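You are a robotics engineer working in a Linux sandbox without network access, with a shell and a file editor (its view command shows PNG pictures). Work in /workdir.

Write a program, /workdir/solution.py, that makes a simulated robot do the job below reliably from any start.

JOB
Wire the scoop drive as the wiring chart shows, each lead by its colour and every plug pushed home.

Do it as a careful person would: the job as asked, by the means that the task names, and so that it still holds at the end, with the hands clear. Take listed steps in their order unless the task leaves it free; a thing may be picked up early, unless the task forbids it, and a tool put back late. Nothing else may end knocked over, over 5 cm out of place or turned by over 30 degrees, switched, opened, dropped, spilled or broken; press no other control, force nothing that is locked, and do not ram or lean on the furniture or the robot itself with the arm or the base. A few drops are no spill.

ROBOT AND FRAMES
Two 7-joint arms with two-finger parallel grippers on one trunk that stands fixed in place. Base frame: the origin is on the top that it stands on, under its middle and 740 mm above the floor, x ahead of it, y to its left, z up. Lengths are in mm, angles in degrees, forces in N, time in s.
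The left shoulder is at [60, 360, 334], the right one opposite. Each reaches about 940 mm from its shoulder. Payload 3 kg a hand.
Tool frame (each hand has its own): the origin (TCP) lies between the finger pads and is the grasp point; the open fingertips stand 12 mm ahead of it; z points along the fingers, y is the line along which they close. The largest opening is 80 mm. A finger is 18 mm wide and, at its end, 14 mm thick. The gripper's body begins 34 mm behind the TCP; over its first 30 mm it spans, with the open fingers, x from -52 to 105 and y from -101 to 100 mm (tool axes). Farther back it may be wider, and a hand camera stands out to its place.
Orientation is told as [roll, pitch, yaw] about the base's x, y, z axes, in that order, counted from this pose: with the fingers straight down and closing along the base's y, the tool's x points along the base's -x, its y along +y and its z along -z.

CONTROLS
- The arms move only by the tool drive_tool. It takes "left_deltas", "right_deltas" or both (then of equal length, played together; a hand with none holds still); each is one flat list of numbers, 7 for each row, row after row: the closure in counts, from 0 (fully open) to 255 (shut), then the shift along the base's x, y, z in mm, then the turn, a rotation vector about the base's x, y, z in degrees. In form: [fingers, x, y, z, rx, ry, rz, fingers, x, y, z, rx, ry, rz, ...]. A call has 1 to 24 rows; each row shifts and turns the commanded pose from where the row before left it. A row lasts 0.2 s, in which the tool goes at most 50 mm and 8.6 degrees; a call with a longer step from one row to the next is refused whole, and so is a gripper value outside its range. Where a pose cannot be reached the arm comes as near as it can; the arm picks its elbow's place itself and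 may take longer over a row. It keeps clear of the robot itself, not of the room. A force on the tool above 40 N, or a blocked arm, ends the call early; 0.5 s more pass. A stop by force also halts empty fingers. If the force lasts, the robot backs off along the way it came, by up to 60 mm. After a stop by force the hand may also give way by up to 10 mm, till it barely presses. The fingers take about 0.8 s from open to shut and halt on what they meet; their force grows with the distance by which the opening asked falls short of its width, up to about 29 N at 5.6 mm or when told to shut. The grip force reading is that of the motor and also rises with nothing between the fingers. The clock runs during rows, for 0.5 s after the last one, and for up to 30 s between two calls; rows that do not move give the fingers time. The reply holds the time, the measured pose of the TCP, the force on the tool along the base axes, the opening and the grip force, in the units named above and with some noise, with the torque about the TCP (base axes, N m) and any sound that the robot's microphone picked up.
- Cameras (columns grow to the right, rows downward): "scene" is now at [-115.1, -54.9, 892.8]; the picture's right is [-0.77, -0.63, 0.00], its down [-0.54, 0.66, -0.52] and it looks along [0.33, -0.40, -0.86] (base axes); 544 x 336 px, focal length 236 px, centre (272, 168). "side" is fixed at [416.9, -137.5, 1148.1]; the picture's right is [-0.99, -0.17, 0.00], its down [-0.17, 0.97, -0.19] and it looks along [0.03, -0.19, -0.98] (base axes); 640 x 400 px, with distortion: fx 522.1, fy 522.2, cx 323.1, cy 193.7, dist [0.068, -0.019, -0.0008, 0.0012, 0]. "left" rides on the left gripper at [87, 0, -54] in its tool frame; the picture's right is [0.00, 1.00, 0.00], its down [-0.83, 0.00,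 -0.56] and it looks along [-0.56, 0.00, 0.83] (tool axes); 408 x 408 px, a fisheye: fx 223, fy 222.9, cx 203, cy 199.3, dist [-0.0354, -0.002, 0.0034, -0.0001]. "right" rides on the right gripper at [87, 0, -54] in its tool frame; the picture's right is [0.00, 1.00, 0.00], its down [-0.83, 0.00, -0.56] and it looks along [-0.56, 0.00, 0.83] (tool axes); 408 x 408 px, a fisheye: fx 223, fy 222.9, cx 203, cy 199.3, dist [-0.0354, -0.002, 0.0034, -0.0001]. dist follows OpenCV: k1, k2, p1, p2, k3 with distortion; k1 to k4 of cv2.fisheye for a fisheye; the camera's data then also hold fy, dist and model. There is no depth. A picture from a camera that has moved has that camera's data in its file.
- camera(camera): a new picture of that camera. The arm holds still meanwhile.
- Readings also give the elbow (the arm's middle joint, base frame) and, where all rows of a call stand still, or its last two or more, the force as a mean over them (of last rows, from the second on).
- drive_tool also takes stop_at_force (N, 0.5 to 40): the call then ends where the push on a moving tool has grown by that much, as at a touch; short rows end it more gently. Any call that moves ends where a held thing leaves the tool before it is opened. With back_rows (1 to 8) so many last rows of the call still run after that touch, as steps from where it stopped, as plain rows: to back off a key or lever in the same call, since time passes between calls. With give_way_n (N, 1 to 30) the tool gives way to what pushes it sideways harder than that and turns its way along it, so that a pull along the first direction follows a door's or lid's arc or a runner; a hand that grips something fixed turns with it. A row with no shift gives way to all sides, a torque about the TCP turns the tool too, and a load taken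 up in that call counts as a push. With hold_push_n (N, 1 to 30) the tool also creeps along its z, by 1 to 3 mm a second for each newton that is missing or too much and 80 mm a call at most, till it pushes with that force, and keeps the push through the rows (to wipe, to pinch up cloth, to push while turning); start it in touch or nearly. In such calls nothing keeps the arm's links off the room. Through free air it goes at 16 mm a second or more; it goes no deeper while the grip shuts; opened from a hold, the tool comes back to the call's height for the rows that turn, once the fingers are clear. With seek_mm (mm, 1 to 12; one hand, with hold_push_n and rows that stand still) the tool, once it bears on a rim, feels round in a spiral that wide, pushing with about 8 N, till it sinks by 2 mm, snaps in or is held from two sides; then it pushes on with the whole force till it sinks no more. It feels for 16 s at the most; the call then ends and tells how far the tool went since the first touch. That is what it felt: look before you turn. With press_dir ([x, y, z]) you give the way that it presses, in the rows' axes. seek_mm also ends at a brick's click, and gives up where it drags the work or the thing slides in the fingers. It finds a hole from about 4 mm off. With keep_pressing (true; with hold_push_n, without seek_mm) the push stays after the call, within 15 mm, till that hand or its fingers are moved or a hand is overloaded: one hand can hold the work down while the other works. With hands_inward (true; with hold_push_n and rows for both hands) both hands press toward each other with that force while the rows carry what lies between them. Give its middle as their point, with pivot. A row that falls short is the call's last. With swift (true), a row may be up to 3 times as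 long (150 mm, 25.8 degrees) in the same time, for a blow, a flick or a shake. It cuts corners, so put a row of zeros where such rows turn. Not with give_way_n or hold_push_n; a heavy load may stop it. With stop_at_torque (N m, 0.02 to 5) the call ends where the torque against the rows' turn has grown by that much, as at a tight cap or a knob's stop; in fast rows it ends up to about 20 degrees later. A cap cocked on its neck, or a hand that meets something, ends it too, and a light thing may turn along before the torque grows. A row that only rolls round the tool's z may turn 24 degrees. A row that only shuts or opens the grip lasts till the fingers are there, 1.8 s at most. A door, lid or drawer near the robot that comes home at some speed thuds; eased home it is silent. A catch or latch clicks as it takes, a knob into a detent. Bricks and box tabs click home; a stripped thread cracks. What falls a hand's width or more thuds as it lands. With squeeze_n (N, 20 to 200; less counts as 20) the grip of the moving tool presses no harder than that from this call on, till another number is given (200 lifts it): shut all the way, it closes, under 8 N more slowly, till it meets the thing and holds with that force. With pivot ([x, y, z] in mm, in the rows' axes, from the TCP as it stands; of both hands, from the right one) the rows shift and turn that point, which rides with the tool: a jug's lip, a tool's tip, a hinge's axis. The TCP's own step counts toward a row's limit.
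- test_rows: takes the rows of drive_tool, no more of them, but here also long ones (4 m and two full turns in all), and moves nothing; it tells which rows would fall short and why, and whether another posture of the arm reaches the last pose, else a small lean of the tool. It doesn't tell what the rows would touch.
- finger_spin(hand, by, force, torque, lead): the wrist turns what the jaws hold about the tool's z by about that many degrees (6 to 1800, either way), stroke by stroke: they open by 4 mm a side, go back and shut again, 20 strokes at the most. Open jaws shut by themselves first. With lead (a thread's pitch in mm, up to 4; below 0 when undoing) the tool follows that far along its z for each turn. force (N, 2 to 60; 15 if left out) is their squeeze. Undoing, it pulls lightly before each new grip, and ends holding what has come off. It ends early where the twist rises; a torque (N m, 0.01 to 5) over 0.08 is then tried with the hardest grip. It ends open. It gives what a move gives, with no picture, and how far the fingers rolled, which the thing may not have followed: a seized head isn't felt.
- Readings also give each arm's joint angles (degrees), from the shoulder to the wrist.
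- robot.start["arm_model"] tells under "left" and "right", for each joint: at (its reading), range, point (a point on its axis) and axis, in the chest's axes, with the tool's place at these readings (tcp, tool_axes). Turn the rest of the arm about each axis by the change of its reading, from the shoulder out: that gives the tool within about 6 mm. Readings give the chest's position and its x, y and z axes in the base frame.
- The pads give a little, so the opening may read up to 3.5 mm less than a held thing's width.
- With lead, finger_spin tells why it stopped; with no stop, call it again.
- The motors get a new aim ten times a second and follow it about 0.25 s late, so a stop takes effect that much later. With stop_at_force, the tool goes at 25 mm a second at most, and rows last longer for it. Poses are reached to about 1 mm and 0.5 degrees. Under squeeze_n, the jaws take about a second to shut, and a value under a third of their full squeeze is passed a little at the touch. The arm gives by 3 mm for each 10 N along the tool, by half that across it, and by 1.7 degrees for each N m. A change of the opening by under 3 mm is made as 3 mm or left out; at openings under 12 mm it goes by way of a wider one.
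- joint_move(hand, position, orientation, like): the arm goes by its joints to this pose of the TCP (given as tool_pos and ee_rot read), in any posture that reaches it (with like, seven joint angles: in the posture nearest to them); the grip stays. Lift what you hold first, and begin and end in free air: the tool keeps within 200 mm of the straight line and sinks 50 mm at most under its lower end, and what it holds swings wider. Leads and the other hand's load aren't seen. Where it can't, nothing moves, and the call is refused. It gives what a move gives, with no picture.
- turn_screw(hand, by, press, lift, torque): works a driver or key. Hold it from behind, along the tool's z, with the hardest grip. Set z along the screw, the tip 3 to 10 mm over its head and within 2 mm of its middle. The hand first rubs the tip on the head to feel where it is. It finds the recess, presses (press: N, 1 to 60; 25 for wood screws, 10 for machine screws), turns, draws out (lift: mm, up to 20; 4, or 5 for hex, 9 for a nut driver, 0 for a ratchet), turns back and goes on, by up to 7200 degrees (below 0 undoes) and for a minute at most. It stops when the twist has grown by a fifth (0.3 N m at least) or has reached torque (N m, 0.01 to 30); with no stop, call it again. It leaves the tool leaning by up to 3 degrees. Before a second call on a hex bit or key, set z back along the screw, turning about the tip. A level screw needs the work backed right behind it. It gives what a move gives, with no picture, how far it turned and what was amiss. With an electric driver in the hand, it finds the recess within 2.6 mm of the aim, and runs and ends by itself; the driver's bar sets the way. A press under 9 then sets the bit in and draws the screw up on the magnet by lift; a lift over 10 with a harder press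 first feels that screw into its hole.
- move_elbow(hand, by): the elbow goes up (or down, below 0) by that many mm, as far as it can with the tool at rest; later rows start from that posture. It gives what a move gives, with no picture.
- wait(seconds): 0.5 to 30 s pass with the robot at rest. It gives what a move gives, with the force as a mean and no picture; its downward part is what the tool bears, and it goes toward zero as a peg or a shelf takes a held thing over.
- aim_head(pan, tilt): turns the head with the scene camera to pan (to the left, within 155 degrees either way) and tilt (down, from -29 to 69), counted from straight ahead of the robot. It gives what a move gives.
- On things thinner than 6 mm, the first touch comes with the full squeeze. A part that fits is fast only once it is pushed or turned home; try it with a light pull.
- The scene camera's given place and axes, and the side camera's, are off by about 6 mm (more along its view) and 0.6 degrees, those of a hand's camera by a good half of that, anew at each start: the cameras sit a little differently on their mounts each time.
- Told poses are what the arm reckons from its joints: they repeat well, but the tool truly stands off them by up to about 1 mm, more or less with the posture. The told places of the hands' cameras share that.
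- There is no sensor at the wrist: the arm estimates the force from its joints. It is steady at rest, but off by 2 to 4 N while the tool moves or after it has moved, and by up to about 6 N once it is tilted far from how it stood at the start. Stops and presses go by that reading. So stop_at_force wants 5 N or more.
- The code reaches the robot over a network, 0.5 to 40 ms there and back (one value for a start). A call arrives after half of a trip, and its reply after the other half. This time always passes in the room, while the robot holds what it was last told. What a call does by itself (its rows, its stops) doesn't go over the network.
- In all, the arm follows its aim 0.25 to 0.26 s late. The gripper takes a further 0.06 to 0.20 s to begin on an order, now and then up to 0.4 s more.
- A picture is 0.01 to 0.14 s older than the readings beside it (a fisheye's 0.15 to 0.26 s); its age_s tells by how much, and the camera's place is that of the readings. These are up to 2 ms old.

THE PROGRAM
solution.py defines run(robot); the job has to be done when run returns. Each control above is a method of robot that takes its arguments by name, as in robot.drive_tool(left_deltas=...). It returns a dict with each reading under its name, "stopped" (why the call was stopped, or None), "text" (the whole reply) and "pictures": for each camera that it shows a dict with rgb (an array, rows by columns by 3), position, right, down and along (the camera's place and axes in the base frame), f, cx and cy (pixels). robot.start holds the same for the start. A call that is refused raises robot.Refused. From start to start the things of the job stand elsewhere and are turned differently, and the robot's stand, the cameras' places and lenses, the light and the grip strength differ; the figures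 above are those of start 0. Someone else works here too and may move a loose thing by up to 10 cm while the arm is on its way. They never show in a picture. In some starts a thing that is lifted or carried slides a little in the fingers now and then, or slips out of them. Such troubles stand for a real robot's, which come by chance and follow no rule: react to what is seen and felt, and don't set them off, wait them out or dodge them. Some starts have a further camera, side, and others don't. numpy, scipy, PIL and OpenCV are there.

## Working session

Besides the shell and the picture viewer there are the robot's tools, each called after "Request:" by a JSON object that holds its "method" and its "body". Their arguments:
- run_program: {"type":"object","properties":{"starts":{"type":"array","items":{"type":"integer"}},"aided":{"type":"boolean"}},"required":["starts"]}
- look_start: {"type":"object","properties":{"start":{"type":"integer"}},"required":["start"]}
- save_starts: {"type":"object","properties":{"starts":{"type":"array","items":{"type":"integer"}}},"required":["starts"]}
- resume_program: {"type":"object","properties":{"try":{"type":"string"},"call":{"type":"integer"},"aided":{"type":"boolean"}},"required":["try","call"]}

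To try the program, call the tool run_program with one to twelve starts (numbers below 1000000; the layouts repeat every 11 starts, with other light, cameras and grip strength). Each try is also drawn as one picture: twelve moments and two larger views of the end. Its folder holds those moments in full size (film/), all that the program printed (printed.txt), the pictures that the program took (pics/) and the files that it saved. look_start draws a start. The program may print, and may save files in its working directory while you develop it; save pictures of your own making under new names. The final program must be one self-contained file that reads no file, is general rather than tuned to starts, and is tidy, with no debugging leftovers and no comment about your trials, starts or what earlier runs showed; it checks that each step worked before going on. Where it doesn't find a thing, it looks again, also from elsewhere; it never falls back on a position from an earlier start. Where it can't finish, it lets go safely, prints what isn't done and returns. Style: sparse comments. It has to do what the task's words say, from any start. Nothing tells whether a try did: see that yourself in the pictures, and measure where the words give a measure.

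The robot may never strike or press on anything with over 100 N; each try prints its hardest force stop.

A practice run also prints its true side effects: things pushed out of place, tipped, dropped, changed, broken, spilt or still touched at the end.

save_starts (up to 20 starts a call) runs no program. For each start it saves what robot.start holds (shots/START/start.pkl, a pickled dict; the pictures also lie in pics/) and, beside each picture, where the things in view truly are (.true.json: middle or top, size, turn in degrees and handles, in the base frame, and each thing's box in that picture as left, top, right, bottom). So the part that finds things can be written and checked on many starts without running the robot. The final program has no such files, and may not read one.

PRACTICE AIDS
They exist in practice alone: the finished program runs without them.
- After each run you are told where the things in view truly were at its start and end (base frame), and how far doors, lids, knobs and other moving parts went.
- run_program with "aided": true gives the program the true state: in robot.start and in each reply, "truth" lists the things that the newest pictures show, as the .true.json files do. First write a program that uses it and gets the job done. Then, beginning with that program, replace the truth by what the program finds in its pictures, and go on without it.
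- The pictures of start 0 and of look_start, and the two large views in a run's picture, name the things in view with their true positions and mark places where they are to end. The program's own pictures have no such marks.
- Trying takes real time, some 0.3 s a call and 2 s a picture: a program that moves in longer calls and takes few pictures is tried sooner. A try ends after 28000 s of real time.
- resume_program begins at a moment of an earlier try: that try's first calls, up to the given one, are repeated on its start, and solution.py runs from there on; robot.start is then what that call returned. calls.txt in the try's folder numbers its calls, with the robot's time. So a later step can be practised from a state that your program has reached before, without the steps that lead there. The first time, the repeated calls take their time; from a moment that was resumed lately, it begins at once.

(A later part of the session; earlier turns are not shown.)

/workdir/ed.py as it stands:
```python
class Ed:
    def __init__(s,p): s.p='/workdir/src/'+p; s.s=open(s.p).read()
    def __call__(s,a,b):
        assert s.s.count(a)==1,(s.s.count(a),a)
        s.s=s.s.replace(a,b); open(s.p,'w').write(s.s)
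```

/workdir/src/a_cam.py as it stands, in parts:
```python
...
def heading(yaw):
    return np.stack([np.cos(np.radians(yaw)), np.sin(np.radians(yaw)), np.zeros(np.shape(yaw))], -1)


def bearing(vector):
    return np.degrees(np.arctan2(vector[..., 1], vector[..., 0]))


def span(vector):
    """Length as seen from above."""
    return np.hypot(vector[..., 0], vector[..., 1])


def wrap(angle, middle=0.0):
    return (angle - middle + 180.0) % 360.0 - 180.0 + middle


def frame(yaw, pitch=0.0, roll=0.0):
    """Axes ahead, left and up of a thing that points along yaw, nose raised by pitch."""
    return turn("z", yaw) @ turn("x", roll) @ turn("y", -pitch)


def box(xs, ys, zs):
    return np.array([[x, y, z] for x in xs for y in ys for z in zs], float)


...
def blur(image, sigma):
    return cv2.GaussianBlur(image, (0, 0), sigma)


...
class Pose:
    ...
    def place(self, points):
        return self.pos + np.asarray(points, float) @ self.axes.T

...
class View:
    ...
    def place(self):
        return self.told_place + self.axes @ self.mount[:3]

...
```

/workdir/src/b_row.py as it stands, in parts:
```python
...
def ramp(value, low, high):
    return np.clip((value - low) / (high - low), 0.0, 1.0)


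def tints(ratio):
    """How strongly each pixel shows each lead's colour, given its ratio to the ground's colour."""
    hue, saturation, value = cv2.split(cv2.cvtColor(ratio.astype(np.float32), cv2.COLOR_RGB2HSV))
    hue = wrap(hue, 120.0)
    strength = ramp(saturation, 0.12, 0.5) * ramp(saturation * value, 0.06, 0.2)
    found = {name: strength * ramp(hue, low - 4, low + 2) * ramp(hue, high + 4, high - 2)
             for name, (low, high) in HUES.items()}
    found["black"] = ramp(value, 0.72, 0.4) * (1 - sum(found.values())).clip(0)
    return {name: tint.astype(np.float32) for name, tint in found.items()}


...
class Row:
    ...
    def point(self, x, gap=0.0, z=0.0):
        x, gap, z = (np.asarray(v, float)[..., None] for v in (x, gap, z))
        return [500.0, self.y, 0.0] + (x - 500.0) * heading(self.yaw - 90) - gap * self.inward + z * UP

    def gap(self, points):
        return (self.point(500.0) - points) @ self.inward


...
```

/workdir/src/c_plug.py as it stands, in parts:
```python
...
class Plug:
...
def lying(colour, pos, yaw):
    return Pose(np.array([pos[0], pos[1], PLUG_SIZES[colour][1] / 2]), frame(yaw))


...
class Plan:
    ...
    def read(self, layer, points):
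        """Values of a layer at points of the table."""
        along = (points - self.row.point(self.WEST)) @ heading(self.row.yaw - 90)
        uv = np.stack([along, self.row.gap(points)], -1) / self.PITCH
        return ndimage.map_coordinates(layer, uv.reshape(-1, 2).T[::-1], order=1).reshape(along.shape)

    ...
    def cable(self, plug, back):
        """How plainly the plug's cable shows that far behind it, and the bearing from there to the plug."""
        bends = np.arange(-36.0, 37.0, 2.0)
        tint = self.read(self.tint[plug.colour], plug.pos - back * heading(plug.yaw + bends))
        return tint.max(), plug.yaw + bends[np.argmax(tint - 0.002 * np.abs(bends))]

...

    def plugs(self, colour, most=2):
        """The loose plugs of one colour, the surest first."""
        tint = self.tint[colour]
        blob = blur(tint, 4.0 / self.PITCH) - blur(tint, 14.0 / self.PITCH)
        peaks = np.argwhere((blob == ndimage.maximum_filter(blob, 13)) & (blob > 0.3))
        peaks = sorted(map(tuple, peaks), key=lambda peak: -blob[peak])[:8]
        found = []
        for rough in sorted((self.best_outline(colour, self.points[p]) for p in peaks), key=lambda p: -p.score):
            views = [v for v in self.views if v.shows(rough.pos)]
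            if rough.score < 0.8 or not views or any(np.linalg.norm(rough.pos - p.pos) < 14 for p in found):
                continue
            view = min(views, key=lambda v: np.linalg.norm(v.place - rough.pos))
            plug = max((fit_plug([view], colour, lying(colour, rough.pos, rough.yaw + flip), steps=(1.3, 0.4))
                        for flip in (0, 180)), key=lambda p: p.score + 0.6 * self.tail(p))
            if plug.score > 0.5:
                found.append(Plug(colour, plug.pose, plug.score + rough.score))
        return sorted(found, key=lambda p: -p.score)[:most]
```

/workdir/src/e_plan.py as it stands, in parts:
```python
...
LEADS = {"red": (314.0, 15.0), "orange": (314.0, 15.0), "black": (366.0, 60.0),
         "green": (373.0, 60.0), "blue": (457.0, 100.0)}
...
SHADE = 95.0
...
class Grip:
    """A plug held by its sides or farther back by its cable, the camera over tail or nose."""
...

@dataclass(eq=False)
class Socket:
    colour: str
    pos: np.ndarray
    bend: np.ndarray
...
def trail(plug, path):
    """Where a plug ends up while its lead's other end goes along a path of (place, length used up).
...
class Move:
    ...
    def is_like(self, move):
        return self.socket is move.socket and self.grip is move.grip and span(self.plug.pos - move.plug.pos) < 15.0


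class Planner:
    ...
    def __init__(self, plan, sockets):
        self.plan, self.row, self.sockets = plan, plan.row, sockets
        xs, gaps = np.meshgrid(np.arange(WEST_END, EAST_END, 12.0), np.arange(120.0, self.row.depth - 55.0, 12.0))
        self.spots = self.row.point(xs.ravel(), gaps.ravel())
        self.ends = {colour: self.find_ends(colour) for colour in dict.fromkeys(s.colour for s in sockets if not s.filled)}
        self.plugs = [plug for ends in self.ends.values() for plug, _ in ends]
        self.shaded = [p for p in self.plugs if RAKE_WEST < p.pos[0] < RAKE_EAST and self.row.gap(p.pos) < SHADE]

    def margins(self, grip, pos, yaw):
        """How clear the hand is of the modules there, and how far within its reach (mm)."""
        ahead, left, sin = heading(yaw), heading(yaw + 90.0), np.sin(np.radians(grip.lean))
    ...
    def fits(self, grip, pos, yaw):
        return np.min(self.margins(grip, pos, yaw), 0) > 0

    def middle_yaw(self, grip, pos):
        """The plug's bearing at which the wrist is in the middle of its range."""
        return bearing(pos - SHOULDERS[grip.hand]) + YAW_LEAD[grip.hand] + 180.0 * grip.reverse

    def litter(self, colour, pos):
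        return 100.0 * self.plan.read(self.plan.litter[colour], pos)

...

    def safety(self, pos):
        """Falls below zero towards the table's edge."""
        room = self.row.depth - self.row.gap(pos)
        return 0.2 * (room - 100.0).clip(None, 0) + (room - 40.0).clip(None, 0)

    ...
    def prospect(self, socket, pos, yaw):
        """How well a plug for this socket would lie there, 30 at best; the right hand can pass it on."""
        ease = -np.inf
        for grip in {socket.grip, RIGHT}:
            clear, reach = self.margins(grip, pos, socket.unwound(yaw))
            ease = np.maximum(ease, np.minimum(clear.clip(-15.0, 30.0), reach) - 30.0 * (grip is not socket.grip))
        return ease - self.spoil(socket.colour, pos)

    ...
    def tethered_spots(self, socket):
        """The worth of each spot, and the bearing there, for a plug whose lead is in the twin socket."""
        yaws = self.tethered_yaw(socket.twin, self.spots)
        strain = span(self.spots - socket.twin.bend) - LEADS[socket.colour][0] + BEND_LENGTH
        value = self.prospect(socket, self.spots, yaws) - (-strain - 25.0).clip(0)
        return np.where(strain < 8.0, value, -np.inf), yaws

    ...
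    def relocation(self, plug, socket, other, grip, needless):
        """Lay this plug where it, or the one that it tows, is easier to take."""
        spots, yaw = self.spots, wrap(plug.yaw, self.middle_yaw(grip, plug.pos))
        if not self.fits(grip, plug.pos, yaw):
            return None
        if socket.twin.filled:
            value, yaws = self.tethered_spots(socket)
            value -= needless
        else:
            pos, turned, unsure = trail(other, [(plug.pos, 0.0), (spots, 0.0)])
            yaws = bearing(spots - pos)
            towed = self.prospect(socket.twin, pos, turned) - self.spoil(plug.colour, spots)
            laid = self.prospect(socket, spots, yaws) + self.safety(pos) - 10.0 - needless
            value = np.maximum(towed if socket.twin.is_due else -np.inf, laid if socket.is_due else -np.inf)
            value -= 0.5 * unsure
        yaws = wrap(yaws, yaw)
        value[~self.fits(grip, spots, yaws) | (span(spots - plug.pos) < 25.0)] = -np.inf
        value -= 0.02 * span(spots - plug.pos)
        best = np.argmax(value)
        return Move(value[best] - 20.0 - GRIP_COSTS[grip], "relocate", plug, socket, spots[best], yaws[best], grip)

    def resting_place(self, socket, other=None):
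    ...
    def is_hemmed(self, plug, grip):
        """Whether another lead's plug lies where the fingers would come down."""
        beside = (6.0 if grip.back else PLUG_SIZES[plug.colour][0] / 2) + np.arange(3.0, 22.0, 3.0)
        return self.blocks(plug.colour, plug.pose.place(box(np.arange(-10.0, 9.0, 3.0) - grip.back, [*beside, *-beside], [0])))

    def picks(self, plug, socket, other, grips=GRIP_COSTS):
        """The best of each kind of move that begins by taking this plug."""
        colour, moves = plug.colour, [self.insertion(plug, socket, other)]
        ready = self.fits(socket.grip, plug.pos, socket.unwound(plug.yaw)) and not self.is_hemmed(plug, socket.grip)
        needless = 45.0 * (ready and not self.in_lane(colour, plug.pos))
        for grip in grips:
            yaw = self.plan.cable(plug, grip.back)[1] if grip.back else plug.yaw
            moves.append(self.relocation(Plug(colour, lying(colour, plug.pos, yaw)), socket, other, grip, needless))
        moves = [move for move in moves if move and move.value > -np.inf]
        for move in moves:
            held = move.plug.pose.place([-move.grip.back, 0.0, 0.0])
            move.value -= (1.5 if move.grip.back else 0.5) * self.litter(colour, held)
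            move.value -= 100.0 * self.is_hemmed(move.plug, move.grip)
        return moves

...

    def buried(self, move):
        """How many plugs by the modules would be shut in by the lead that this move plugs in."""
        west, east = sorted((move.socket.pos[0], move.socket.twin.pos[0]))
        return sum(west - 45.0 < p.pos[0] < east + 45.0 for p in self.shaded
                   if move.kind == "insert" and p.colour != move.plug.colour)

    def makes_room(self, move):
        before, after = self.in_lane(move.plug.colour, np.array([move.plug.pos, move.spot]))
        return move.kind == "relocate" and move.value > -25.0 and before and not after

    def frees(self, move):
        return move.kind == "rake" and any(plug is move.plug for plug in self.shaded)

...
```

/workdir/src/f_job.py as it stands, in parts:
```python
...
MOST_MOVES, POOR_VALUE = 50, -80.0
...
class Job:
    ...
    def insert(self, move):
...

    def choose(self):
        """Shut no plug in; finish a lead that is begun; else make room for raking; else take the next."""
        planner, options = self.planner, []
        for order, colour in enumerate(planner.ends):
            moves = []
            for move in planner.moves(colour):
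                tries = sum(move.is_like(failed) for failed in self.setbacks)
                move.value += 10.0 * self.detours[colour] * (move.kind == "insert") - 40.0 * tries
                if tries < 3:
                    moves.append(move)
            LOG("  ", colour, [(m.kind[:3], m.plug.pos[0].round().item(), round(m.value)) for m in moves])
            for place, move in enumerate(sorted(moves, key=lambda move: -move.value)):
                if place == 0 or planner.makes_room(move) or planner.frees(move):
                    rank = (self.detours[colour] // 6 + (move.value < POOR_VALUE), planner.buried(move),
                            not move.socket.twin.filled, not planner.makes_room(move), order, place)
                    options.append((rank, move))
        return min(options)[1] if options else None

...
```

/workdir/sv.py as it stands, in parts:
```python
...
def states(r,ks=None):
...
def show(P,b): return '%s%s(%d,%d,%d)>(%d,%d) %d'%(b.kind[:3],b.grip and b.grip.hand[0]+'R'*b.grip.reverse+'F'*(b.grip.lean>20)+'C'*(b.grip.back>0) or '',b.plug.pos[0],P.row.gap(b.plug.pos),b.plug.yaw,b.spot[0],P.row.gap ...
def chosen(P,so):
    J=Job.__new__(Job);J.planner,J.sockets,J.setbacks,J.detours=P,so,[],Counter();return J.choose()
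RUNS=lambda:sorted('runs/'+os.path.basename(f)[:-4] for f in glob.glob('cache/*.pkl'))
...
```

```bash
cd /workdir && cp -r src old/src_029 && python - <<'E'
from ed import Ed
rep=Ed('a_cam.py')
rep('''    hue, saturation, value = cv2.split(cv2.cvtColor(ratio.astype(np.float32), cv2.COLOR_RGB2HSV))
    hue = wrap(hue, 120.0)
    strength = ramp(saturation, 0.12, 0.5) * ramp(saturation * value, 0.06, 0.2)
''','''    hue = wrap(cv2.cvtColor(blur(ratio.astype(np.float32), 1.1), cv2.COLOR_RGB2HSV)[..., 0], 120.0)
    darkest, brightest = ratio.min(2), ratio.max(2)
    purity = (brightest - darkest) / np.maximum(1 - darkest, 0.2)
    strength = ramp(darkest, 0.75, 0.42) * ramp(purity, 0.12, 0.28)
''')
rep('ramp(value, 0.72, 0.4)','ramp(brightest, 0.72, 0.4)')
rep=Ed('c_plug.py')
rep('''    def plugs(self, colour, most=2):''','''    def lies_over(self, colour, plug):
        """Whether the lead of that colour lies across the plug or the first stretch of its cable."""
        line = lying(plug.colour, plug.pos, self.cable(plug, 45.0)[1])
        points = line.place(box(np.arange(-56.0, 11.0, 2.0), (-12, -3, 0, 3, 12), [0])).reshape(-1, 5, 3)
        over, own = self.read(self.tint[colour], points), self.read(self.tint[plug.colour], points)
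        return over.max(0).min() > 0.5 and (over[:, 2] - own[:, 1:4].max(1)).max() > 0.2

    def strands(self, colour):
        """Points at which the lead's bare cable shows plainly, and its bearing there."""
        tint, yaws = self.tint[colour], np.arange(0.0, 180.0, 10.0)
        points = self.points[blur(tint, 1.0) > 0.5][::3]
        stencil = box(np.arange(-15.0, 16.0, 5.0), (0, -7, 7), [0]) @ np.array([frame(yaw).T for yaw in yaws])
        score = self.read(tint, points[:, None, None] + stencil) @ np.tile([1.0, -1.0, -1.0], 7) / 7
        plain = score.max(1) > 0.6
        return points[plain], yaws[score.argmax(1)[plain]]

    def plugs(self, colour, most=2):''')
rep=Ed('e_plan.py')
rep('''

@dataclass(eq=False)
class Socket:''','''TOW_GRIPS = [Grip(hand, lean, back=55.0) for hand in ("right", "left") for lean in (12.0, -12.0)]


@dataclass(eq=False)
class Socket:''')
rep('''RAKE_EAST and self.row.gap(p.pos) < SHADE]
''','''RAKE_EAST and self.row.gap(p.pos) < SHADE]
        self.pinned = [(plug, colour) for plug in self.plugs for colour in self.ends
                       if colour != plug.colour and plan.lies_over(colour, plug)]
''')
rep('''    def safety(self, pos):''','''    def draped(self, colour, start, end):
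        """How many plugs of other leads would come to lie under this one if it ran from start to end."""
        count, run = 0.0, (end - start)[:, :2]
        for plug in self.plugs:
            offset = (plug.pose.place([-15.0, 0.0, 0.0]) - start)[..., :2]
            share = ((offset * run).sum(1) / (span(run) ** 2 + 1.0)).clip(0, 1)
            count += ramp(span(offset - share[:, None] * run), 50.0, 20.0) * (plug.colour != colour)
        return count

    def safety(self, pos):''')
rep('''            value, yaws = self.tethered_spots(socket)
            value -= needless
''','''            (value, yaws), pos = self.tethered_spots(socket), socket.twin.bend
            value -= needless
''')
rep('''        value -= 0.02 * span(spots - plug.pos)
        best = np.argmax(value)
        return Move(value[best] - 20.0''','''        value -= 0.02 * span(spots - plug.pos)
        value -= (40.0 if self.pins(plug.colour) else 8.0) * self.draped(plug.colour, pos, spots)
        best = np.argmax(value)
        return Move(value[best] - 20.0''')
rep('''            move.value -= 100.0 * self.is_hemmed(move.plug, move.grip)
''','''            move.value -= 100.0 * self.is_hemmed(move.plug, move.grip) + 40.0 * any(p is plug for p, _ in self.pinned)
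''')
rep('''    def buried(self, move):''','''    def towings(self, colour):
        """For a lead with no plug to be had: drag it into the open by its cable."""
        points, bearings = self.plan.strands(colour)
        free = [s for s in self.sockets if s.colour == colour and not s.filled]
        twin, moves = free[0].twin, []
        anchor = twin.pos if twin.filled else self.spots.mean(0)
        for grip, flip in product(TOW_GRIPS, (0.0, 180.0) if len(points) else ()):
            lost = max([plug.pos for plug, _ in self.ends[colour]] or points, key=lambda p: span(p - anchor))
            yaws = wrap(bearings + flip, self.middle_yaw(grip, points))
            ahead = grip.back * heading(yaws)
            cost = np.where(self.fits(grip, points + ahead, yaws), 1.5 * self.litter(colour, points), np.inf)
            k = np.argmin(cost + 0.1 * span(points - lost))
            used = LEADS[colour][0] - span(points[k] - lost) - (15.0 if self.ends[colour] else 60.0)
            pos, turned, _ = trail(Plug(colour, lying(colour, lost, bearing(lost - points[k]))),
                                   [(points[k], used), (self.spots, used)])
            value = np.max([self.prospect(s, pos, turned) for s in free], 0) - 0.02 * span(self.spots - points[k])
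            taut = twin.filled & (span(self.spots - twin.bend) > span(points[k] - twin.bend))
            value[taut | ~self.fits(grip, self.spots + ahead[k], yaws[k]) | (span(self.spots - points[k]) < 40.0)] = -np.inf
            best = np.argmax(value)
            moves.append(Move(value[best] - cost[k], "relocate", Plug(colour, lying(colour, points[k] + ahead[k], yaws[k])),
                              free[0], self.spots[best] + ahead[k], yaws[k], grip))
        return [move for move in moves if move.value > -np.inf]

    def pins(self, colour):
        """Whether this lead lies on a plug whose turn comes before its own."""
        turns = sorted(self.ends, key=lambda name: not any(s.filled for s in self.sockets if s.colour == name))
        return any(over == colour and turns.index(plug.colour) < turns.index(colour) for plug, over in self.pinned)

    def is_urgent(self, move):
        return move.kind == "relocate" and (move.grip in TOW_GRIPS or self.pins(move.plug.colour))

    def buried(self, move):''')
rep('TOW_GRIPS = [Grip(hand, lean, back=55.0) for hand in ("right", "left") for lean in (12.0, -12.0)]','TOW_GRIPS = [Grip(hand, lean, back=55.0) for hand in ("right", "left") for lean in (10.0, -10.0)]')
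rep=Ed('f_job.py')
rep('''    def choose(self):
        """Shut no plug in; finish a lead that is begun; else make room for raking; else take the next."""
        planner, options = self.planner, []
        for order, colour in enumerate(planner.ends):
            moves = []
            for move in planner.moves(colour):
                tries = sum(move.is_like(failed) for failed in self.setbacks)
                move.value += 10.0 * self.detours[colour] * (move.kind == "insert") - 40.0 * tries
                if tries < 3:
                    moves.append(move)
''','''    def worth_trying(self, moves):
        for move in moves:
            tries = sum(move.is_like(failed) for failed in self.setbacks)
            move.value += 10.0 * self.detours[move.plug.colour] * (move.kind == "insert") - 40.0 * tries
            if tries < 3:
                yield move

    def choose(self):
        """Shut no plug in; free what is stuck; finish a lead that is begun; make room; else take the next."""
        planner, options = self.planner, []
        for order, colour in enumerate(planner.ends):
            moves = list(self.worth_trying(planner.moves(colour))) or list(self.worth_trying(planner.towings(colour)))
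''')
rep('''                if place == 0 or planner.makes_room(move) or planner.frees(move):
                    rank = (self.detours[colour] // 6 + (move.value < POOR_VALUE), planner.buried(move),
                            not move.socket.twin.filled, not planner.makes_room(move), order, place)
''','''                urgent = planner.is_urgent(move) and self.detours[colour] < 4
                if place == 0 or urgent or planner.makes_room(move) or planner.frees(move):
                    rank = (self.detours[colour] // 6 + (move.value < POOR_VALUE), planner.buried(move), not urgent,
                            not move.socket.twin.filled, not planner.makes_room(move), order, place)
''')
E
./build.sh && rm cache/*; export OMP_NUM_THREADS=1 OPENBLAS_NUM_THREADS=1; time (ls -d runs/02[789]_start* | xargs -P2 -n1 python sv.py)
```

```text
Traceback (most recent call last):
  File "<stdin>", line 3, in <module>
  File "/workdir/ed.py", line 4, in __call__
    assert s.s.count(a)==1,(s.s.count(a),a)
           ^^^^^^^^^^^^^^^
AssertionError: (0, '    hue, saturation, value = cv2.split(cv2.cvtColor(ratio.astype(np.float32), cv2.COLOR_RGB2HSV))\n    hue = wrap(hue, 120.0)\n    strength = ramp(saturation, 0.12, 0.5) * ramp(saturation * value, 0.06, 0.2)\n')

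real	7m53.056s
user	14m42.769s
sys	0m12.368s
```

```bash
cd /workdir && cat > cmp.py <<'E'
# where the planner now differs from the recorded move
from sv import *
from multiprocessing import Pool
cv2.setNumThreads(1)
def one(r):
    out=[]
    for k,Q,so in states(r):
        b=chosen(Q,so);m=re.match(r'(\w+) (\w+) \((\d+),(\d+),.*via \((\d+),(\d+)',Q.plan.text)
        same=b and b.kind==m[1] and b.plug.colour==m[2] and abs(b.plug.pos[0]-int(m[3]))<20
        far=same and b.kind=='relocate' and np.hypot(b.spot[0]-int(m[5]),Q.row.gap(b.spot)-int(m[6]))>40
        if not same or far or Q.pinned: out.append('%s %d %s was %s now %s  pinned %s'%(r[5:],k,'same' if same and not far else 'spot' if same else 'DIFF',Q.plan.text[:62],b and b.plug.colour+' '+show(Q,b)+' U'*Q.is_urgent(b),[(p.colour[:3],int(p.pos[0]),c[:3]) for p,c in Q.pinned]))
    return out
if __name__=='__main__':
    with Pool(2) as p:
        for o in p.imap(one,sys.argv[1:] or RUNS()):
            if o: print('\n'.join(o))
E
export OMP_NUM_THREADS=1 OPENBLAS_NUM_THREADS=1; time python cmp.py
```

```text
multiprocessing.pool.RemoteTraceback: 
"""
Traceback (most recent call last):
  File "/workdir/cmp.py", line 11, in one
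    if not same or far or Q.pinned: out.append('%s %d %s was %s now %s  pinned %s'%(r[5:],k,'same' if same and not far else 'spot' if same else 'DIFF',Q.plan.text[:62],b and b.plug.colour+' '+show(Q,b)+' U'*Q.is_urgent(b),[(p.colour[:3],int(p.pos[0]),c[:3]) for p,c in Q.pinned]))
                          ^^^^^^^^
AttributeError: 'Planner' object has no attribute 'pinned'
"""

The above exception was the direct cause of the following exception:

Traceback (most recent call last):
  File "/workdir/cmp.py", line 15, in <module>
    for o in p.imap(one,sys.argv[1:] or RUNS()):
             ~~~~~~^^^^^^^^^^^^^^^^^^^^^^^^^^^^
AttributeError: 'Planner' object has no attribute 'pinned'

real	0m3.409s
user	0m4.915s
sys	0m0.352s
```

```bash
cd /workdir && cat ed.py; grep -n "def tints" src/*; diff -r src old/src_029 && echo same
```

```text
class Ed:
    def __init__(s,p): s.p='/workdir/src/'+p; s.s=open(s.p).read()
    def __call__(s,a,b):
        assert s.s.count(a)==1,(s.s.count(a),a)
        s.s=s.s.replace(a,b); open(s.p,'w').write(s.s)
src/b_row.py:13:def tints(ratio):
same
```

```bash
cd /workdir && cat > /tmp/e1.py <<'E'
import sys;sys.path.insert(0,'/workdir')
from ed import Ed
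rep=Ed('b_row.py')
rep('''    hue, saturation, value = cv2.split(cv2.cvtColor(ratio.astype(np.float32), cv2.COLOR_RGB2HSV))
    hue = wrap(hue, 120.0)
    strength = ramp(saturation, 0.12, 0.5) * ramp(saturation * value, 0.06, 0.2)
''','''    hue = wrap(cv2.cvtColor(blur(ratio.astype(np.float32), 1.1), cv2.COLOR_RGB2HSV)[..., 0], 120.0)
    darkest, brightest = ratio.min(2), ratio.max(2)
    purity = (brightest - darkest) / np.maximum(1 - darkest, 0.2)
    strength = ramp(darkest, 0.75, 0.42) * ramp(purity, 0.12, 0.28)
''')
rep('ramp(value, 0.72, 0.4)','ramp(brightest, 0.72, 0.4)')
rep=Ed('c_plug.py')
rep('''    def plugs(self, colour, most=2):''','''    def lies_over(self, colour, plug):
        """Whether the lead of that colour lies across the plug or the first stretch of its cable."""
        line = lying(plug.colour, plug.pos, self.cable(plug, 45.0)[1])
        points = line.place(box(np.arange(-56.0, 11.0, 2.0), (-12, -3, 0, 3, 12), [0])).reshape(-1, 5, 3)
        over, own = self.read(self.tint[colour], points), self.read(self.tint[plug.colour], points)
        return over.max(0).min() > 0.5 and (over[:, 2] - own[:, 1:4].max(1)).max() > 0.2

    def strands(self, colour):
        """Points at which the lead's bare cable shows plainly, and its bearing there."""
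        tint, yaws = self.tint[colour], np.arange(0.0, 180.0, 10.0)
        points = self.points[blur(tint, 1.0) > 0.5][::3]
        stencil = box(np.arange(-15.0, 16.0, 5.0), (0, -7, 7), [0]) @ np.array([frame(yaw).T for yaw in yaws])
        score = self.read(tint, points[:, None, None] + stencil) @ np.tile([1.0, -1.0, -1.0], 7) / 7
        plain = score.max(1) > 0.6
        return points[plain], yaws[score.argmax(1)[plain]]

    def plugs(self, colour, most=2):''')
rep=Ed('e_plan.py')
rep('''

@dataclass(eq=False)
class Socket:''','''TOW_GRIPS = [Grip(hand, lean, back=55.0) for hand in ("right", "left") for lean in (10.0, -10.0)]


@dataclass(eq=False)
class Socket:''')
rep('''RAKE_EAST and self.row.gap(p.pos) < SHADE]
''','''RAKE_EAST and self.row.gap(p.pos) < SHADE]
        self.pinned = [(plug, colour) for plug in self.plugs for colour in self.ends
                       if colour != plug.colour and plan.lies_over(colour, plug)]
''')
rep('''    def safety(self, pos):''','''    def draped(self, colour, start, end):
        """How many plugs of other leads would come to lie under this one if it ran from start to end."""
        count, run = 0.0, (end - start)[:, :2]
        for plug in self.plugs:
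            offset = (plug.pose.place([-15.0, 0.0, 0.0]) - start)[..., :2]
            share = ((offset * run).sum(1) / (span(run) ** 2 + 1.0)).clip(0, 1)
            count += ramp(span(offset - share[:, None] * run), 50.0, 20.0) * (plug.colour != colour)
        return count

    def safety(self, pos):''')
rep('''            value, yaws = self.tethered_spots(socket)
            value -= needless
''','''            (value, yaws), pos = self.tethered_spots(socket), socket.twin.bend
            value -= needless
''')
rep('''        value -= 0.02 * span(spots - plug.pos)
        best = np.argmax(value)
        return Move(value[best] - 20.0''','''        value -= 0.02 * span(spots - plug.pos)
        value -= (40.0 if self.pins(plug.colour) else 8.0) * self.draped(plug.colour, pos, spots)
        best = np.argmax(value)
        return Move(value[best] - 20.0''')
rep('''            move.value -= 100.0 * self.is_hemmed(move.plug, move.grip)
''','''            move.value -= 100.0 * self.is_hemmed(move.plug, move.grip) + 40.0 * any(p is plug for p, _ in self.pinned)
''')
rep('''    def buried(self, move):''','''    def towings(self, colour):
        """For a lead with no plug to be had: drag it into the open by its cable."""
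        points, bearings = self.plan.strands(colour)
        free = [s for s in self.sockets if s.colour == colour and not s.filled]
        twin, moves = free[0].twin, []
        anchor = twin.pos if twin.filled else self.spots.mean(0)
        for grip, flip in product(TOW_GRIPS, (0.0, 180.0) if len(points) else ()):
            lost = max([plug.pos for plug, _ in self.ends[colour]] or points, key=lambda p: span(p - anchor))
            yaws = wrap(bearings + flip, self.middle_yaw(grip, points))
            ahead = grip.back * heading(yaws)
            cost = np.where(self.fits(grip, points + ahead, yaws), 1.5 * self.litter(colour, points), np.inf)
            k = np.argmin(cost + 0.1 * span(points - lost))
            used = LEADS[colour][0] - span(points[k] - lost) - (15.0 if self.ends[colour] else 60.0)
            pos, turned, _ = trail(Plug(colour, lying(colour, lost, bearing(lost - points[k]))),
                                   [(points[k], used), (self.spots, used)])
            value = np.max([self.prospect(s, pos, turned) for s in free], 0) - 0.02 * span(self.spots - points[k])
            taut = twin.filled & (span(self.spots - twin.bend) > span(points[k] - twin.bend))
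            value[taut | ~self.fits(grip, self.spots + ahead[k], yaws[k]) | (span(self.spots - points[k]) < 40.0)] = -np.inf
            best = np.argmax(value)
            moves.append(Move(value[best] - cost[k], "relocate", Plug(colour, lying(colour, points[k] + ahead[k], yaws[k])),
                              free[0], self.spots[best] + ahead[k], yaws[k], grip))
        return [move for move in moves if move.value > -np.inf]

    def pins(self, colour):
        """Whether this lead lies on a plug whose turn comes before its own."""
        turns = sorted(self.ends, key=lambda name: not any(s.filled for s in self.sockets if s.colour == name))
        return any(over == colour and turns.index(plug.colour) < turns.index(colour) for plug, over in self.pinned)

    def is_urgent(self, move):
        return move.kind == "relocate" and (move.grip in TOW_GRIPS or self.pins(move.plug.colour))

    def buried(self, move):''')
rep=Ed('f_job.py')
rep('''    def choose(self):
        """Shut no plug in; finish a lead that is begun; else make room for raking; else take the next."""
        planner, options = self.planner, []
        for order, colour in enumerate(planner.ends):
            moves = []
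            for move in planner.moves(colour):
                tries = sum(move.is_like(failed) for failed in self.setbacks)
                move.value += 10.0 * self.detours[colour] * (move.kind == "insert") - 40.0 * tries
                if tries < 3:
                    moves.append(move)
''','''    def worth_trying(self, moves):
        for move in moves:
            tries = sum(move.is_like(failed) for failed in self.setbacks)
            move.value += 10.0 * self.detours[move.plug.colour] * (move.kind == "insert") - 40.0 * tries
            if tries < 3:
                yield move

    def choose(self):
        """Shut no plug in; free what is stuck; finish a lead that is begun; make room; else take the next."""
        planner, options = self.planner, []
        for order, colour in enumerate(planner.ends):
            moves = list(self.worth_trying(planner.moves(colour))) or list(self.worth_trying(planner.towings(colour)))
''')
rep('''                if place == 0 or planner.makes_room(move) or planner.frees(move):
                    rank = (self.detours[colour] // 6 + (move.value < POOR_VALUE), planner.buried(move),
                            not move.socket.twin.filled, not planner.makes_room(move), order, place)
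''','''                urgent = planner.is_urgent(move) and self.detours[colour] < 4
                if place == 0 or urgent or planner.makes_room(move) or planner.frees(move):
                    rank = (self.detours[colour] // 6 + (move.value < POOR_VALUE), planner.buried(move), not urgent,
                            not move.socket.twin.filled, not planner.makes_room(move), order, place)
''')
E
python /tmp/e1.py && ./build.sh && rm cache/* && export OMP_NUM_THREADS=1 OPENBLAS_NUM_THREADS=1 && time (ls -d runs/02[789]_start* | xargs -P2 -n1 python sv.py)
```

```text
Still running in the background as job /tmp/bash_jobs.1000/52af3cf99c9d (pid 6838).
```

```bash
cd /workdir && export OMP_NUM_THREADS=1 OPENBLAS_NUM_THREADS=1; time python cmp.py
```

```text
027_start12 0 spot was relocate red (503,162,20) right s300 via (648,120,18) v-28 Non now red relr(502,161,18)>(779,168) -29  pinned []
027_start12 3 DIFF was insert red (427,167,-3) right s300 via (427,167,-4) v5 None now red rak(427,166,-3)>(427,132) -2  pinned []
027_start12 4 DIFF was rake orange (594,68,33) None s464 via (594,120,0) v-18 None now red insr(417,144,9)>(417,144) -42  pinned [('red', 417, 'ora')]
027_start12 6 DIFF was rake black (492,80,157) None s514 via (492,144,0) v-47 None now orange relr(606,118,6)>(755,192) 0  pinned []
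027_start12 7 DIFF was relocate orange (606,122,29) right s464 via (648,192,-10) v3 N now orange insr(297,134,172)>(297,134) -6  pinned []
027_start12 10 DIFF was insert black (487,135,-179) right s514 via (487,135,181) v-6 - now black rak(835,38,22)>(835,120) -7  pinned []
027_start14 0 spot was relocate orange (425,145,-18) right s415 via (817,204,-11) v-1 now orange relr(424,144,-17)>(768,216) -10 M  pinned []
027_start14 2 same was insert red (373,141,6) leftR s252 via (373,141,6) v9 None now red inslR(372,140,6)>(372,140) 5  pinned [('ora', 317, 'red')]
027_start14 3 DIFF was rake black (917,58,16) None s662 via (917,120,0) v-42 None now green rak(420,81,164)>(421,120) 5  pinned []
027_start18 4 DIFF was rake green (844,47,-1) None s728 via (844,156,0) v-69 None now green rak(470,39,177)>(470,120) -69  pinned []
027_start18 6 DIFF was insert black (405,170,-172) right s464 via (384,156,183) v39 - now orange relrC(480,141,-13)>(876,203) -44  pinned []
027_start18 8 DIFF was insert green (819,142,-32) right s728 via (852,204,-12) v6 ->  now orange relrC(481,141,-12)>(828,227) -38  pinned []
027_start18 9 DIFF was insert blue (723,266,-6) right s840 via (780,120,13) v28 -> (4 now green relrC(472,117,145)>(468,192) -32  pinned []
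027_start18 10 DIFF was insert blue (491,221,-177) right s564 via (491,221,183) v30 No now green relrC(472,117,146)>(456,180) -32  pinned []
027_start18 11 DIFF was insert green (473,118,142) right s515 via (473,118,142) v-99 N now green relrC(472,118,146)>(468,192) -30  pinned []
027_start18 12 DIFF was insert green (473,118,143) right s515 via (473,118,143) v-126  now green relrC(472,117,146)>(468,192) -31  pinned []
027_start18 14 DIFF was insert green (473,118,143) right s515 via (473,118,143) v-145  now green relrC(473,117,145)>(468,192) -30  pinned []
027_start18 17 DIFF was relocate orange (480,149,-27) right s414 via (840,204,-12) v-1 now green relrC(472,117,145)>(468,192) -27  pinned []
027_start18 18 DIFF was relocate orange (480,148,-26) rightR s414 via (732,240,340) v- now green relrC(471,117,146)>(468,192) -29  pinned []
027_start18 19 DIFF was relocate orange (480,148,-27) rightF s414 via (840,204,-12) v- now green relrC(471,119,147)>(468,192) -26  pinned []
027_start18 20 DIFF was relocate orange (480,149,-27) right s414 via (840,204,-12) v-1 now green relrC(471,120,150)>(468,192) -27  pinned []
027_start18 21 DIFF was relocate orange (481,149,-26) rightR s414 via (720,240,340) v- now green relrC(470,120,149)>(468,192) -29  pinned []
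027_start18 22 DIFF was insert orange (429,129,158) right s317 via (348,168,158) v77 - now green relrC(467,123,151)>(468,192) -28  pinned []
027_start18 24 DIFF was relocate green (465,125,154) leftR s515 via (444,144,168) v-62 now green insr(465,125,153)>(465,125) 29  pinned []
027_start4 2 spot was relocate red (301,123,-22) rightR s252 via (683,240,341) v-21  now red relrR(301,122,-22)>(599,239) -28  pinned []
027_start4 14 DIFF was insert green (436,154,176) right s516 via (408,156,176) v-6 -> now green rak(749,22,64)>(749,119) -4  pinned []
028_start18 10 DIFF was insert green (472,124,-174) right s514 via (504,120,186) v-11  now green rak(835,47,10)>(835,120) -12  pinned []
028_start18 11 DIFF was relocate green (791,84,32) rightC s727 via (792,144,12) v13 No now green rak(791,83,32)>(791,120) 7  pinned []
028_start4 2 spot was relocate red (301,122,-23) rightR s252 via (684,240,341) v-22  now red relrR(301,121,-23)>(587,239) -32  pinned []
028_start4 12 DIFF was relocate black (744,77,29) rightC s663 via (744,144,11) v19 No now black rak(743,77,29)>(743,120) 8  pinned []
029_start100 5 DIFF was insert red (417,120,10) right s302 via (417,120,10) v-5 None now orange rak(604,60,13)>(604,144) -46  pinned []
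029_start100 6 DIFF was insert red (409,165,2) right s302 via (409,165,2) v34 None now orange rak(604,60,13)>(604,144) -47  pinned []
029_start100 11 DIFF was relocate orange (607,139,33) right s465 via (732,180,-8) v1 No now orange insr(307,125,161)>(307,125) 11  pinned []
029_start100 12 DIFF was insert orange (422,167,-179) right s368 via (384,120,170) v32  now orange rak(421,166,-179)>(422,144) -4  pinned []
029_start101 10 same was insert blue (495,238,-172) right s564 via (495,238,188) v29 No now blue insr(494,238,-172)>(494,238) 29  pinned [('bla', 852, 'blu')]
029_start101 11 DIFF was insert black (853,121,-8) right s661 via (696,180,-8) v-35 ->  now green relr(763,112,5)>(816,167) -3  pinned []
029_start101 15 DIFF was insert green (763,116,11) right s728 via (756,120,11) v25 -> ( now orange relrC(501,103,4)>(816,179) -28  pinned []
029_start102 0 spot was relocate orange (426,146,-17) right s415 via (816,204,-11) v-2 now orange relr(425,146,-17)>(768,216) -11 M  pinned []
029_start102 1 same was insert red (281,129,170) leftR s138 via (300,204,170) v27 -> ( now red inslR(281,128,172)>(300,168) 27  pinned [('ora', 516, 'red')]
029_start102 3 DIFF was insert red (369,113,10) leftR s251 via (369,113,10) v-6 None now black insr(556,108,-175)>(384,240) -4  pinned []
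029_start103 3 DIFF was insert red (331,139,161) leftR s141 via (300,156,161) v43 -> ( now red relr(625,240,-17)>(624,119) -7  pinned []
029_start103 4 spot was relocate red (626,240,-17) right s252 via (708,156,-2) v1 None now red relr(625,240,-16)>(624,119) -8  pinned []
029_start103 5 DIFF was insert red (396,153,-179) leftR s141 via (300,204,181) v64 ->  now blue relrC(294,231,-160)>(560,198) 23 U  pinned []
029_start104 8 same was insert orange (559,138,-11) right s416 via (559,138,-11) v9 No now orange insr(558,137,-11)>(558,137) -2  pinned [('gre', 526, 'ora'), ('gre', 526, 'bla')]
029_start105 0 spot was relocate red (493,209,7) right s252 via (612,132,15) v-15 None now red relr(492,208,6)>(696,192) -29  pinned []
029_start105 1 DIFF was relocate green (492,158,179) right s515 via (360,168,181) v-8  now red relr(611,132,14)>(612,204) -22  pinned []
029_start105 4 same was relocate red (381,156,-6) rightRC s252 via (348,132,366) v-37  now red relrRC(381,155,-4)>(348,131) -49  pinned [('ora', 145, 'red')]
029_start106 10 DIFF was insert green (473,122,-174) right s516 via (473,122,186) v-13  now green rak(837,47,10)>(837,120) -18  pinned []
029_start107 1 spot was relocate red (298,139,-38) rightR s252 via (767,204,345) v-27  now red relrR(296,139,-37)>(719,191) -14  pinned []
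029_start107 2 DIFF was insert red (471,132,166) leftR s141 via (471,132,166) v23 -> ( now orange relr(474,226,-96)>(875,191) -55 U  pinned [('red', 471, 'ora')]
029_start107 3 DIFF was insert red (350,154,17) leftR s252 via (350,154,17) v19 None now orange rellC(177,156,-140)>(389,167) 18 U  pinned []
029_start107 4 DIFF was insert black (520,109,-179) right s466 via (371,240,181) v22 - now orange rellC(178,150,-140)>(401,179) 20 U  pinned []
029_start107 5 DIFF was insert black (734,137,21) right s662 via (734,137,21) v29 None now orange rellC(178,149,-140)>(401,179) 21 U  pinned []
029_start107 6 DIFF was insert green (753,225,-12) right s728 via (732,120,7) v22 -> ( now orange rellC(175,150,-140)>(401,179) 21 U  pinned []
029_start107 7 DIFF was insert green (439,177,-178) right s516 via (439,177,182) v27 N now orange rellC(178,149,-140)>(401,179) 21 U  pinned []
029_start107 8 DIFF was insert blue (699,237,-1) right s840 via (699,237,-1) v29 -> (4 now orange rellC(180,149,-140)>(401,179) 21 U  pinned []
029_start107 9 DIFF was rake blue (705,239,-2) None s840 via (704,216,0) v11 None now orange rellC(174,150,-140)>(401,179) 21 U  pinned []
029_start107 10 DIFF was insert blue (704,211,7) right s840 via (704,211,7) v49 -> (476 now orange rellC(177,150,-140)>(401,179) 21 U  pinned []
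029_start107 11 DIFF was insert blue (496,235,-172) right s565 via (496,235,188) v29 No now orange rellC(177,152,-139)>(401,179) 19 U  pinned []
029_start108 0 spot was relocate red (337,141,-14) rightR s253 via (684,204,348) v-2 N now red relrR(336,140,-13)>(623,216) -12  pinned []
029_start108 8 DIFF was rake black (809,84,13) None s663 via (809,120,0) v-2 None now black insr(454,164,-165)>(371,204) -3  pinned []
real	4m19.703s
user	7m26.225s
sys	0m1.931s
```

```bash
cd /workdir && cat > vs.py <<'E'
# view cached surveys: vs.py 029/100:5,6 ...   (photo with obstacle outlines and the chosen move)
from sv import *
ims=[]
for a in sys.argv[1:]:
    r,ks=a.split(':');r='runs/'+r.replace('/','_start')
    for k,Q,so in states(r,list(map(int,ks.split(',')))):
        P=Q.plan;b=chosen(Q,so);K=1.4
        im=cv2.resize((P.im.astype(float)*1.3).clip(0,255).astype(np.uint8),None,fx=K,fy=K,interpolation=cv2.INTER_CUBIC)
        ob=cv2.resize(sum(P.obstacles.values())/4,None,fx=K,fy=K)
        cv2.drawContours(im,cv2.findContours((ob>.8).astype(np.uint8),cv2.RETR_LIST,cv2.CHAIN_APPROX_NONE)[0],-1,(255,255,0),1)
        uv=lambda x:tuple(np.round(K*np.array([(x-P.row.point(P.WEST))@heading(P.row.yaw-90),P.row.gap(x)])/P.PITCH).astype(int))
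        if b:
            o=(b.grip.back if b.grip else 0);cv2.arrowedLine(im,uv(b.plug.pos-o*heading(b.plug.yaw)),uv(b.spot-o*heading(b.yaw)),(255,0,255),1,tipLength=.03)
        im=im[:,150:900].copy();cv2.putText(im,'%s %d %s'%(r[5:],k,b and b.plug.colour+show(Q,b)),(3,272),0,.45,(0,0,255),1);ims.append(im)
        print(r[5:],k,' | '.join(c[:3]+' '+', '.join(show(Q,m) for m in sorted(M,key=lambda m:-m.value)[:3]) for c in Q.ends for M in [Q.moves(c)] if M))
if len(ims)%2: ims.append(0*im)
cv2.imwrite('v/vs.png',np.vstack([np.hstack(ims[i:i+2]) for i in range(0,len(ims),2)]))
E
python vs.py 029/100:6 029/102:3 027/12:4 029/103:3,5 029/107:2,3 029/101:11
```

```text
029_start100 6 red insr(408,164,2)>(408,164) -87, rak(408,164,2)>(408,192) -95, relr(408,164,2)>(408,204) -109 | ora insr(296,123,-172)>(312,120) -19 B, rak(296,123,-172)>(297,144) -37, rak(604,60,13)>(604,144) -47 | bla rak(851,31,4)>(851,119) -61, rak(490,60,-174)>(490,120) -84 | gre insr(541,109,171)>(456,228) 21 B, relr(541,109,171)>(432,204) 3, relrF(541,109,171)>(432,204) -4 | blu insr(821,208,-7)>(732,119) -16 B B, rak(821,208,-7)>(821,167) -30, relrC(376,139,177)>(348,216) -36
029_start102 3 red relrR(369,112,10)>(336,179) -113, inslR(369,112,10)>(369,112) -123, rak(369,112,10)>(369,168) -128 | ora insr(330,127,177)>(330,127) 15 B, rak(330,127,177)>(330,156) 5, relrC(638,191,-14)>(780,132) -31 | bla insr(556,108,-175)>(384,240) -4, rak(556,108,-175)>(556,192) -19, relr(556,108,-175)>(336,227) -29 | gre rak(419,82,164)>(420,119) 2, insr(781,179,-14)>(828,240) -8, rak(781,179,-14)>(782,204) -25 | blu relrC(655,213,2)>(696,192) -45, relrRC(655,213,2)>(696,192) -47, insr(655,213,2)>(655,213) -100
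027_start12 4 red insr(417,144,9)>(417,144) -42, rak(417,144,9)>(417,120) -98, relr(417,144,9)>(407,204) -112 | ora insr(296,134,170)>(311,132) -19 B, rak(594,67,33)>(593,120) -55, relr(296,134,170)>(323,132) -121 | bla rak(487,63,-174)>(487,144) -48, rak(850,33,6)>(850,119) -49 | gre insr(757,150,5)>(851,240) 20 B, rak(757,150,5)>(757,180) 4, relr(757,150,5)>(875,228) -9 | blu insr(827,209,5)>(719,156) 22 B B, rak(827,209,5)>(827,180) 2, relr(375,249,-174)>(335,216) 0
029_start103 3 red relr(625,240,-17)>(624,119) -7, relrR(625,240,-17)>(624,119) -9, relrF(625,240,-17)>(624,119) -15 | ora rak(450,80,-7)>(450,119) -30 | bla rak(524,66,-177)>(524,144) -27, rak(888,57,2)>(888,204) -72 | gre insr(718,225,-16)>(828,156) 0 B, relr(718,225,-16)>(768,228) -9, relrR(718,225,-16)>(768,228) -11 | blu insr(661,155,17)>(840,239) 12 B, rak(661,155,17)>(661,131) -4, relr(661,155,17)>(840,143) -54
029_start103 5 red inslR(396,153,-179)>(300,203) 24, rak(396,153,-179)>(396,180) 7, relr(707,155,0)>(708,119) -3 | ora rak(450,79,-6)>(450,120) -33 | bla rak(524,65,-177)>(524,120) -29, rak(886,58,2)>(887,167) -68 | gre insr(359,119,162)>(432,119) 10 B, relr(359,119,162)>(312,191) 0, relrF(359,119,162)>(300,192) -7
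029_start107 2 red relr(774,206,-13)>(875,191) -27, relrR(774,206,-13)>(743,179) -30, relrF(774,206,-13)>(875,191) -35 | ora rak(308,27,167)>(307,119) -13, relr(474,226,-96)>(875,191) -55, relrF(474,226,-96)>(875,191) -63 | bla insr(520,108,-179)>(371,240) 20, relrF(884,108,0)>(851,167) -11, rak(520,108,-179)>(520,132) -11 | gre insr(856,244,-10)>(856,244) 19, insr(498,172,154)>(395,240) 6, rak(856,244,-10)>(855,215) 0 | blu insr(699,237,-2)>(743,215) -16, rak(699,237,-2)>(698,167) -37, relr(699,237,-2)>(731,155) -67
029_start107 3 red inslR(350,154,15)>(350,154) 18, rak(350,154,15)>(349,132) 7, relrR(350,154,15)>(335,180) -50 | bla insr(521,108,180)>(371,240) 21, rak(521,108,180)>(520,131) 5, relr(521,108,180)>(359,240) -5 | gre insr(753,224,-11)>(731,119) 24, insr(383,164,179)>(455,143) 14, rak(753,224,-11)>(752,203) 7 | blu insr(699,236,0)>(791,239) 23, rak(699,236,0)>(698,191) -4, relrC(248,204,170)>(299,204) -44
029_start101 11 ora rak(497,34,42)>(497,120) -114 | bla insr(853,120,-7)>(708,155) -44 B, relr(853,120,-7)>(876,239) -46, relrF(853,120,-7)>(876,239) -54 | gre relr(763,112,5)>(816,167) -3, insr(763,112,5)>(768,180) -4 B B, relrR(763,112,5)>(768,191) -10
```

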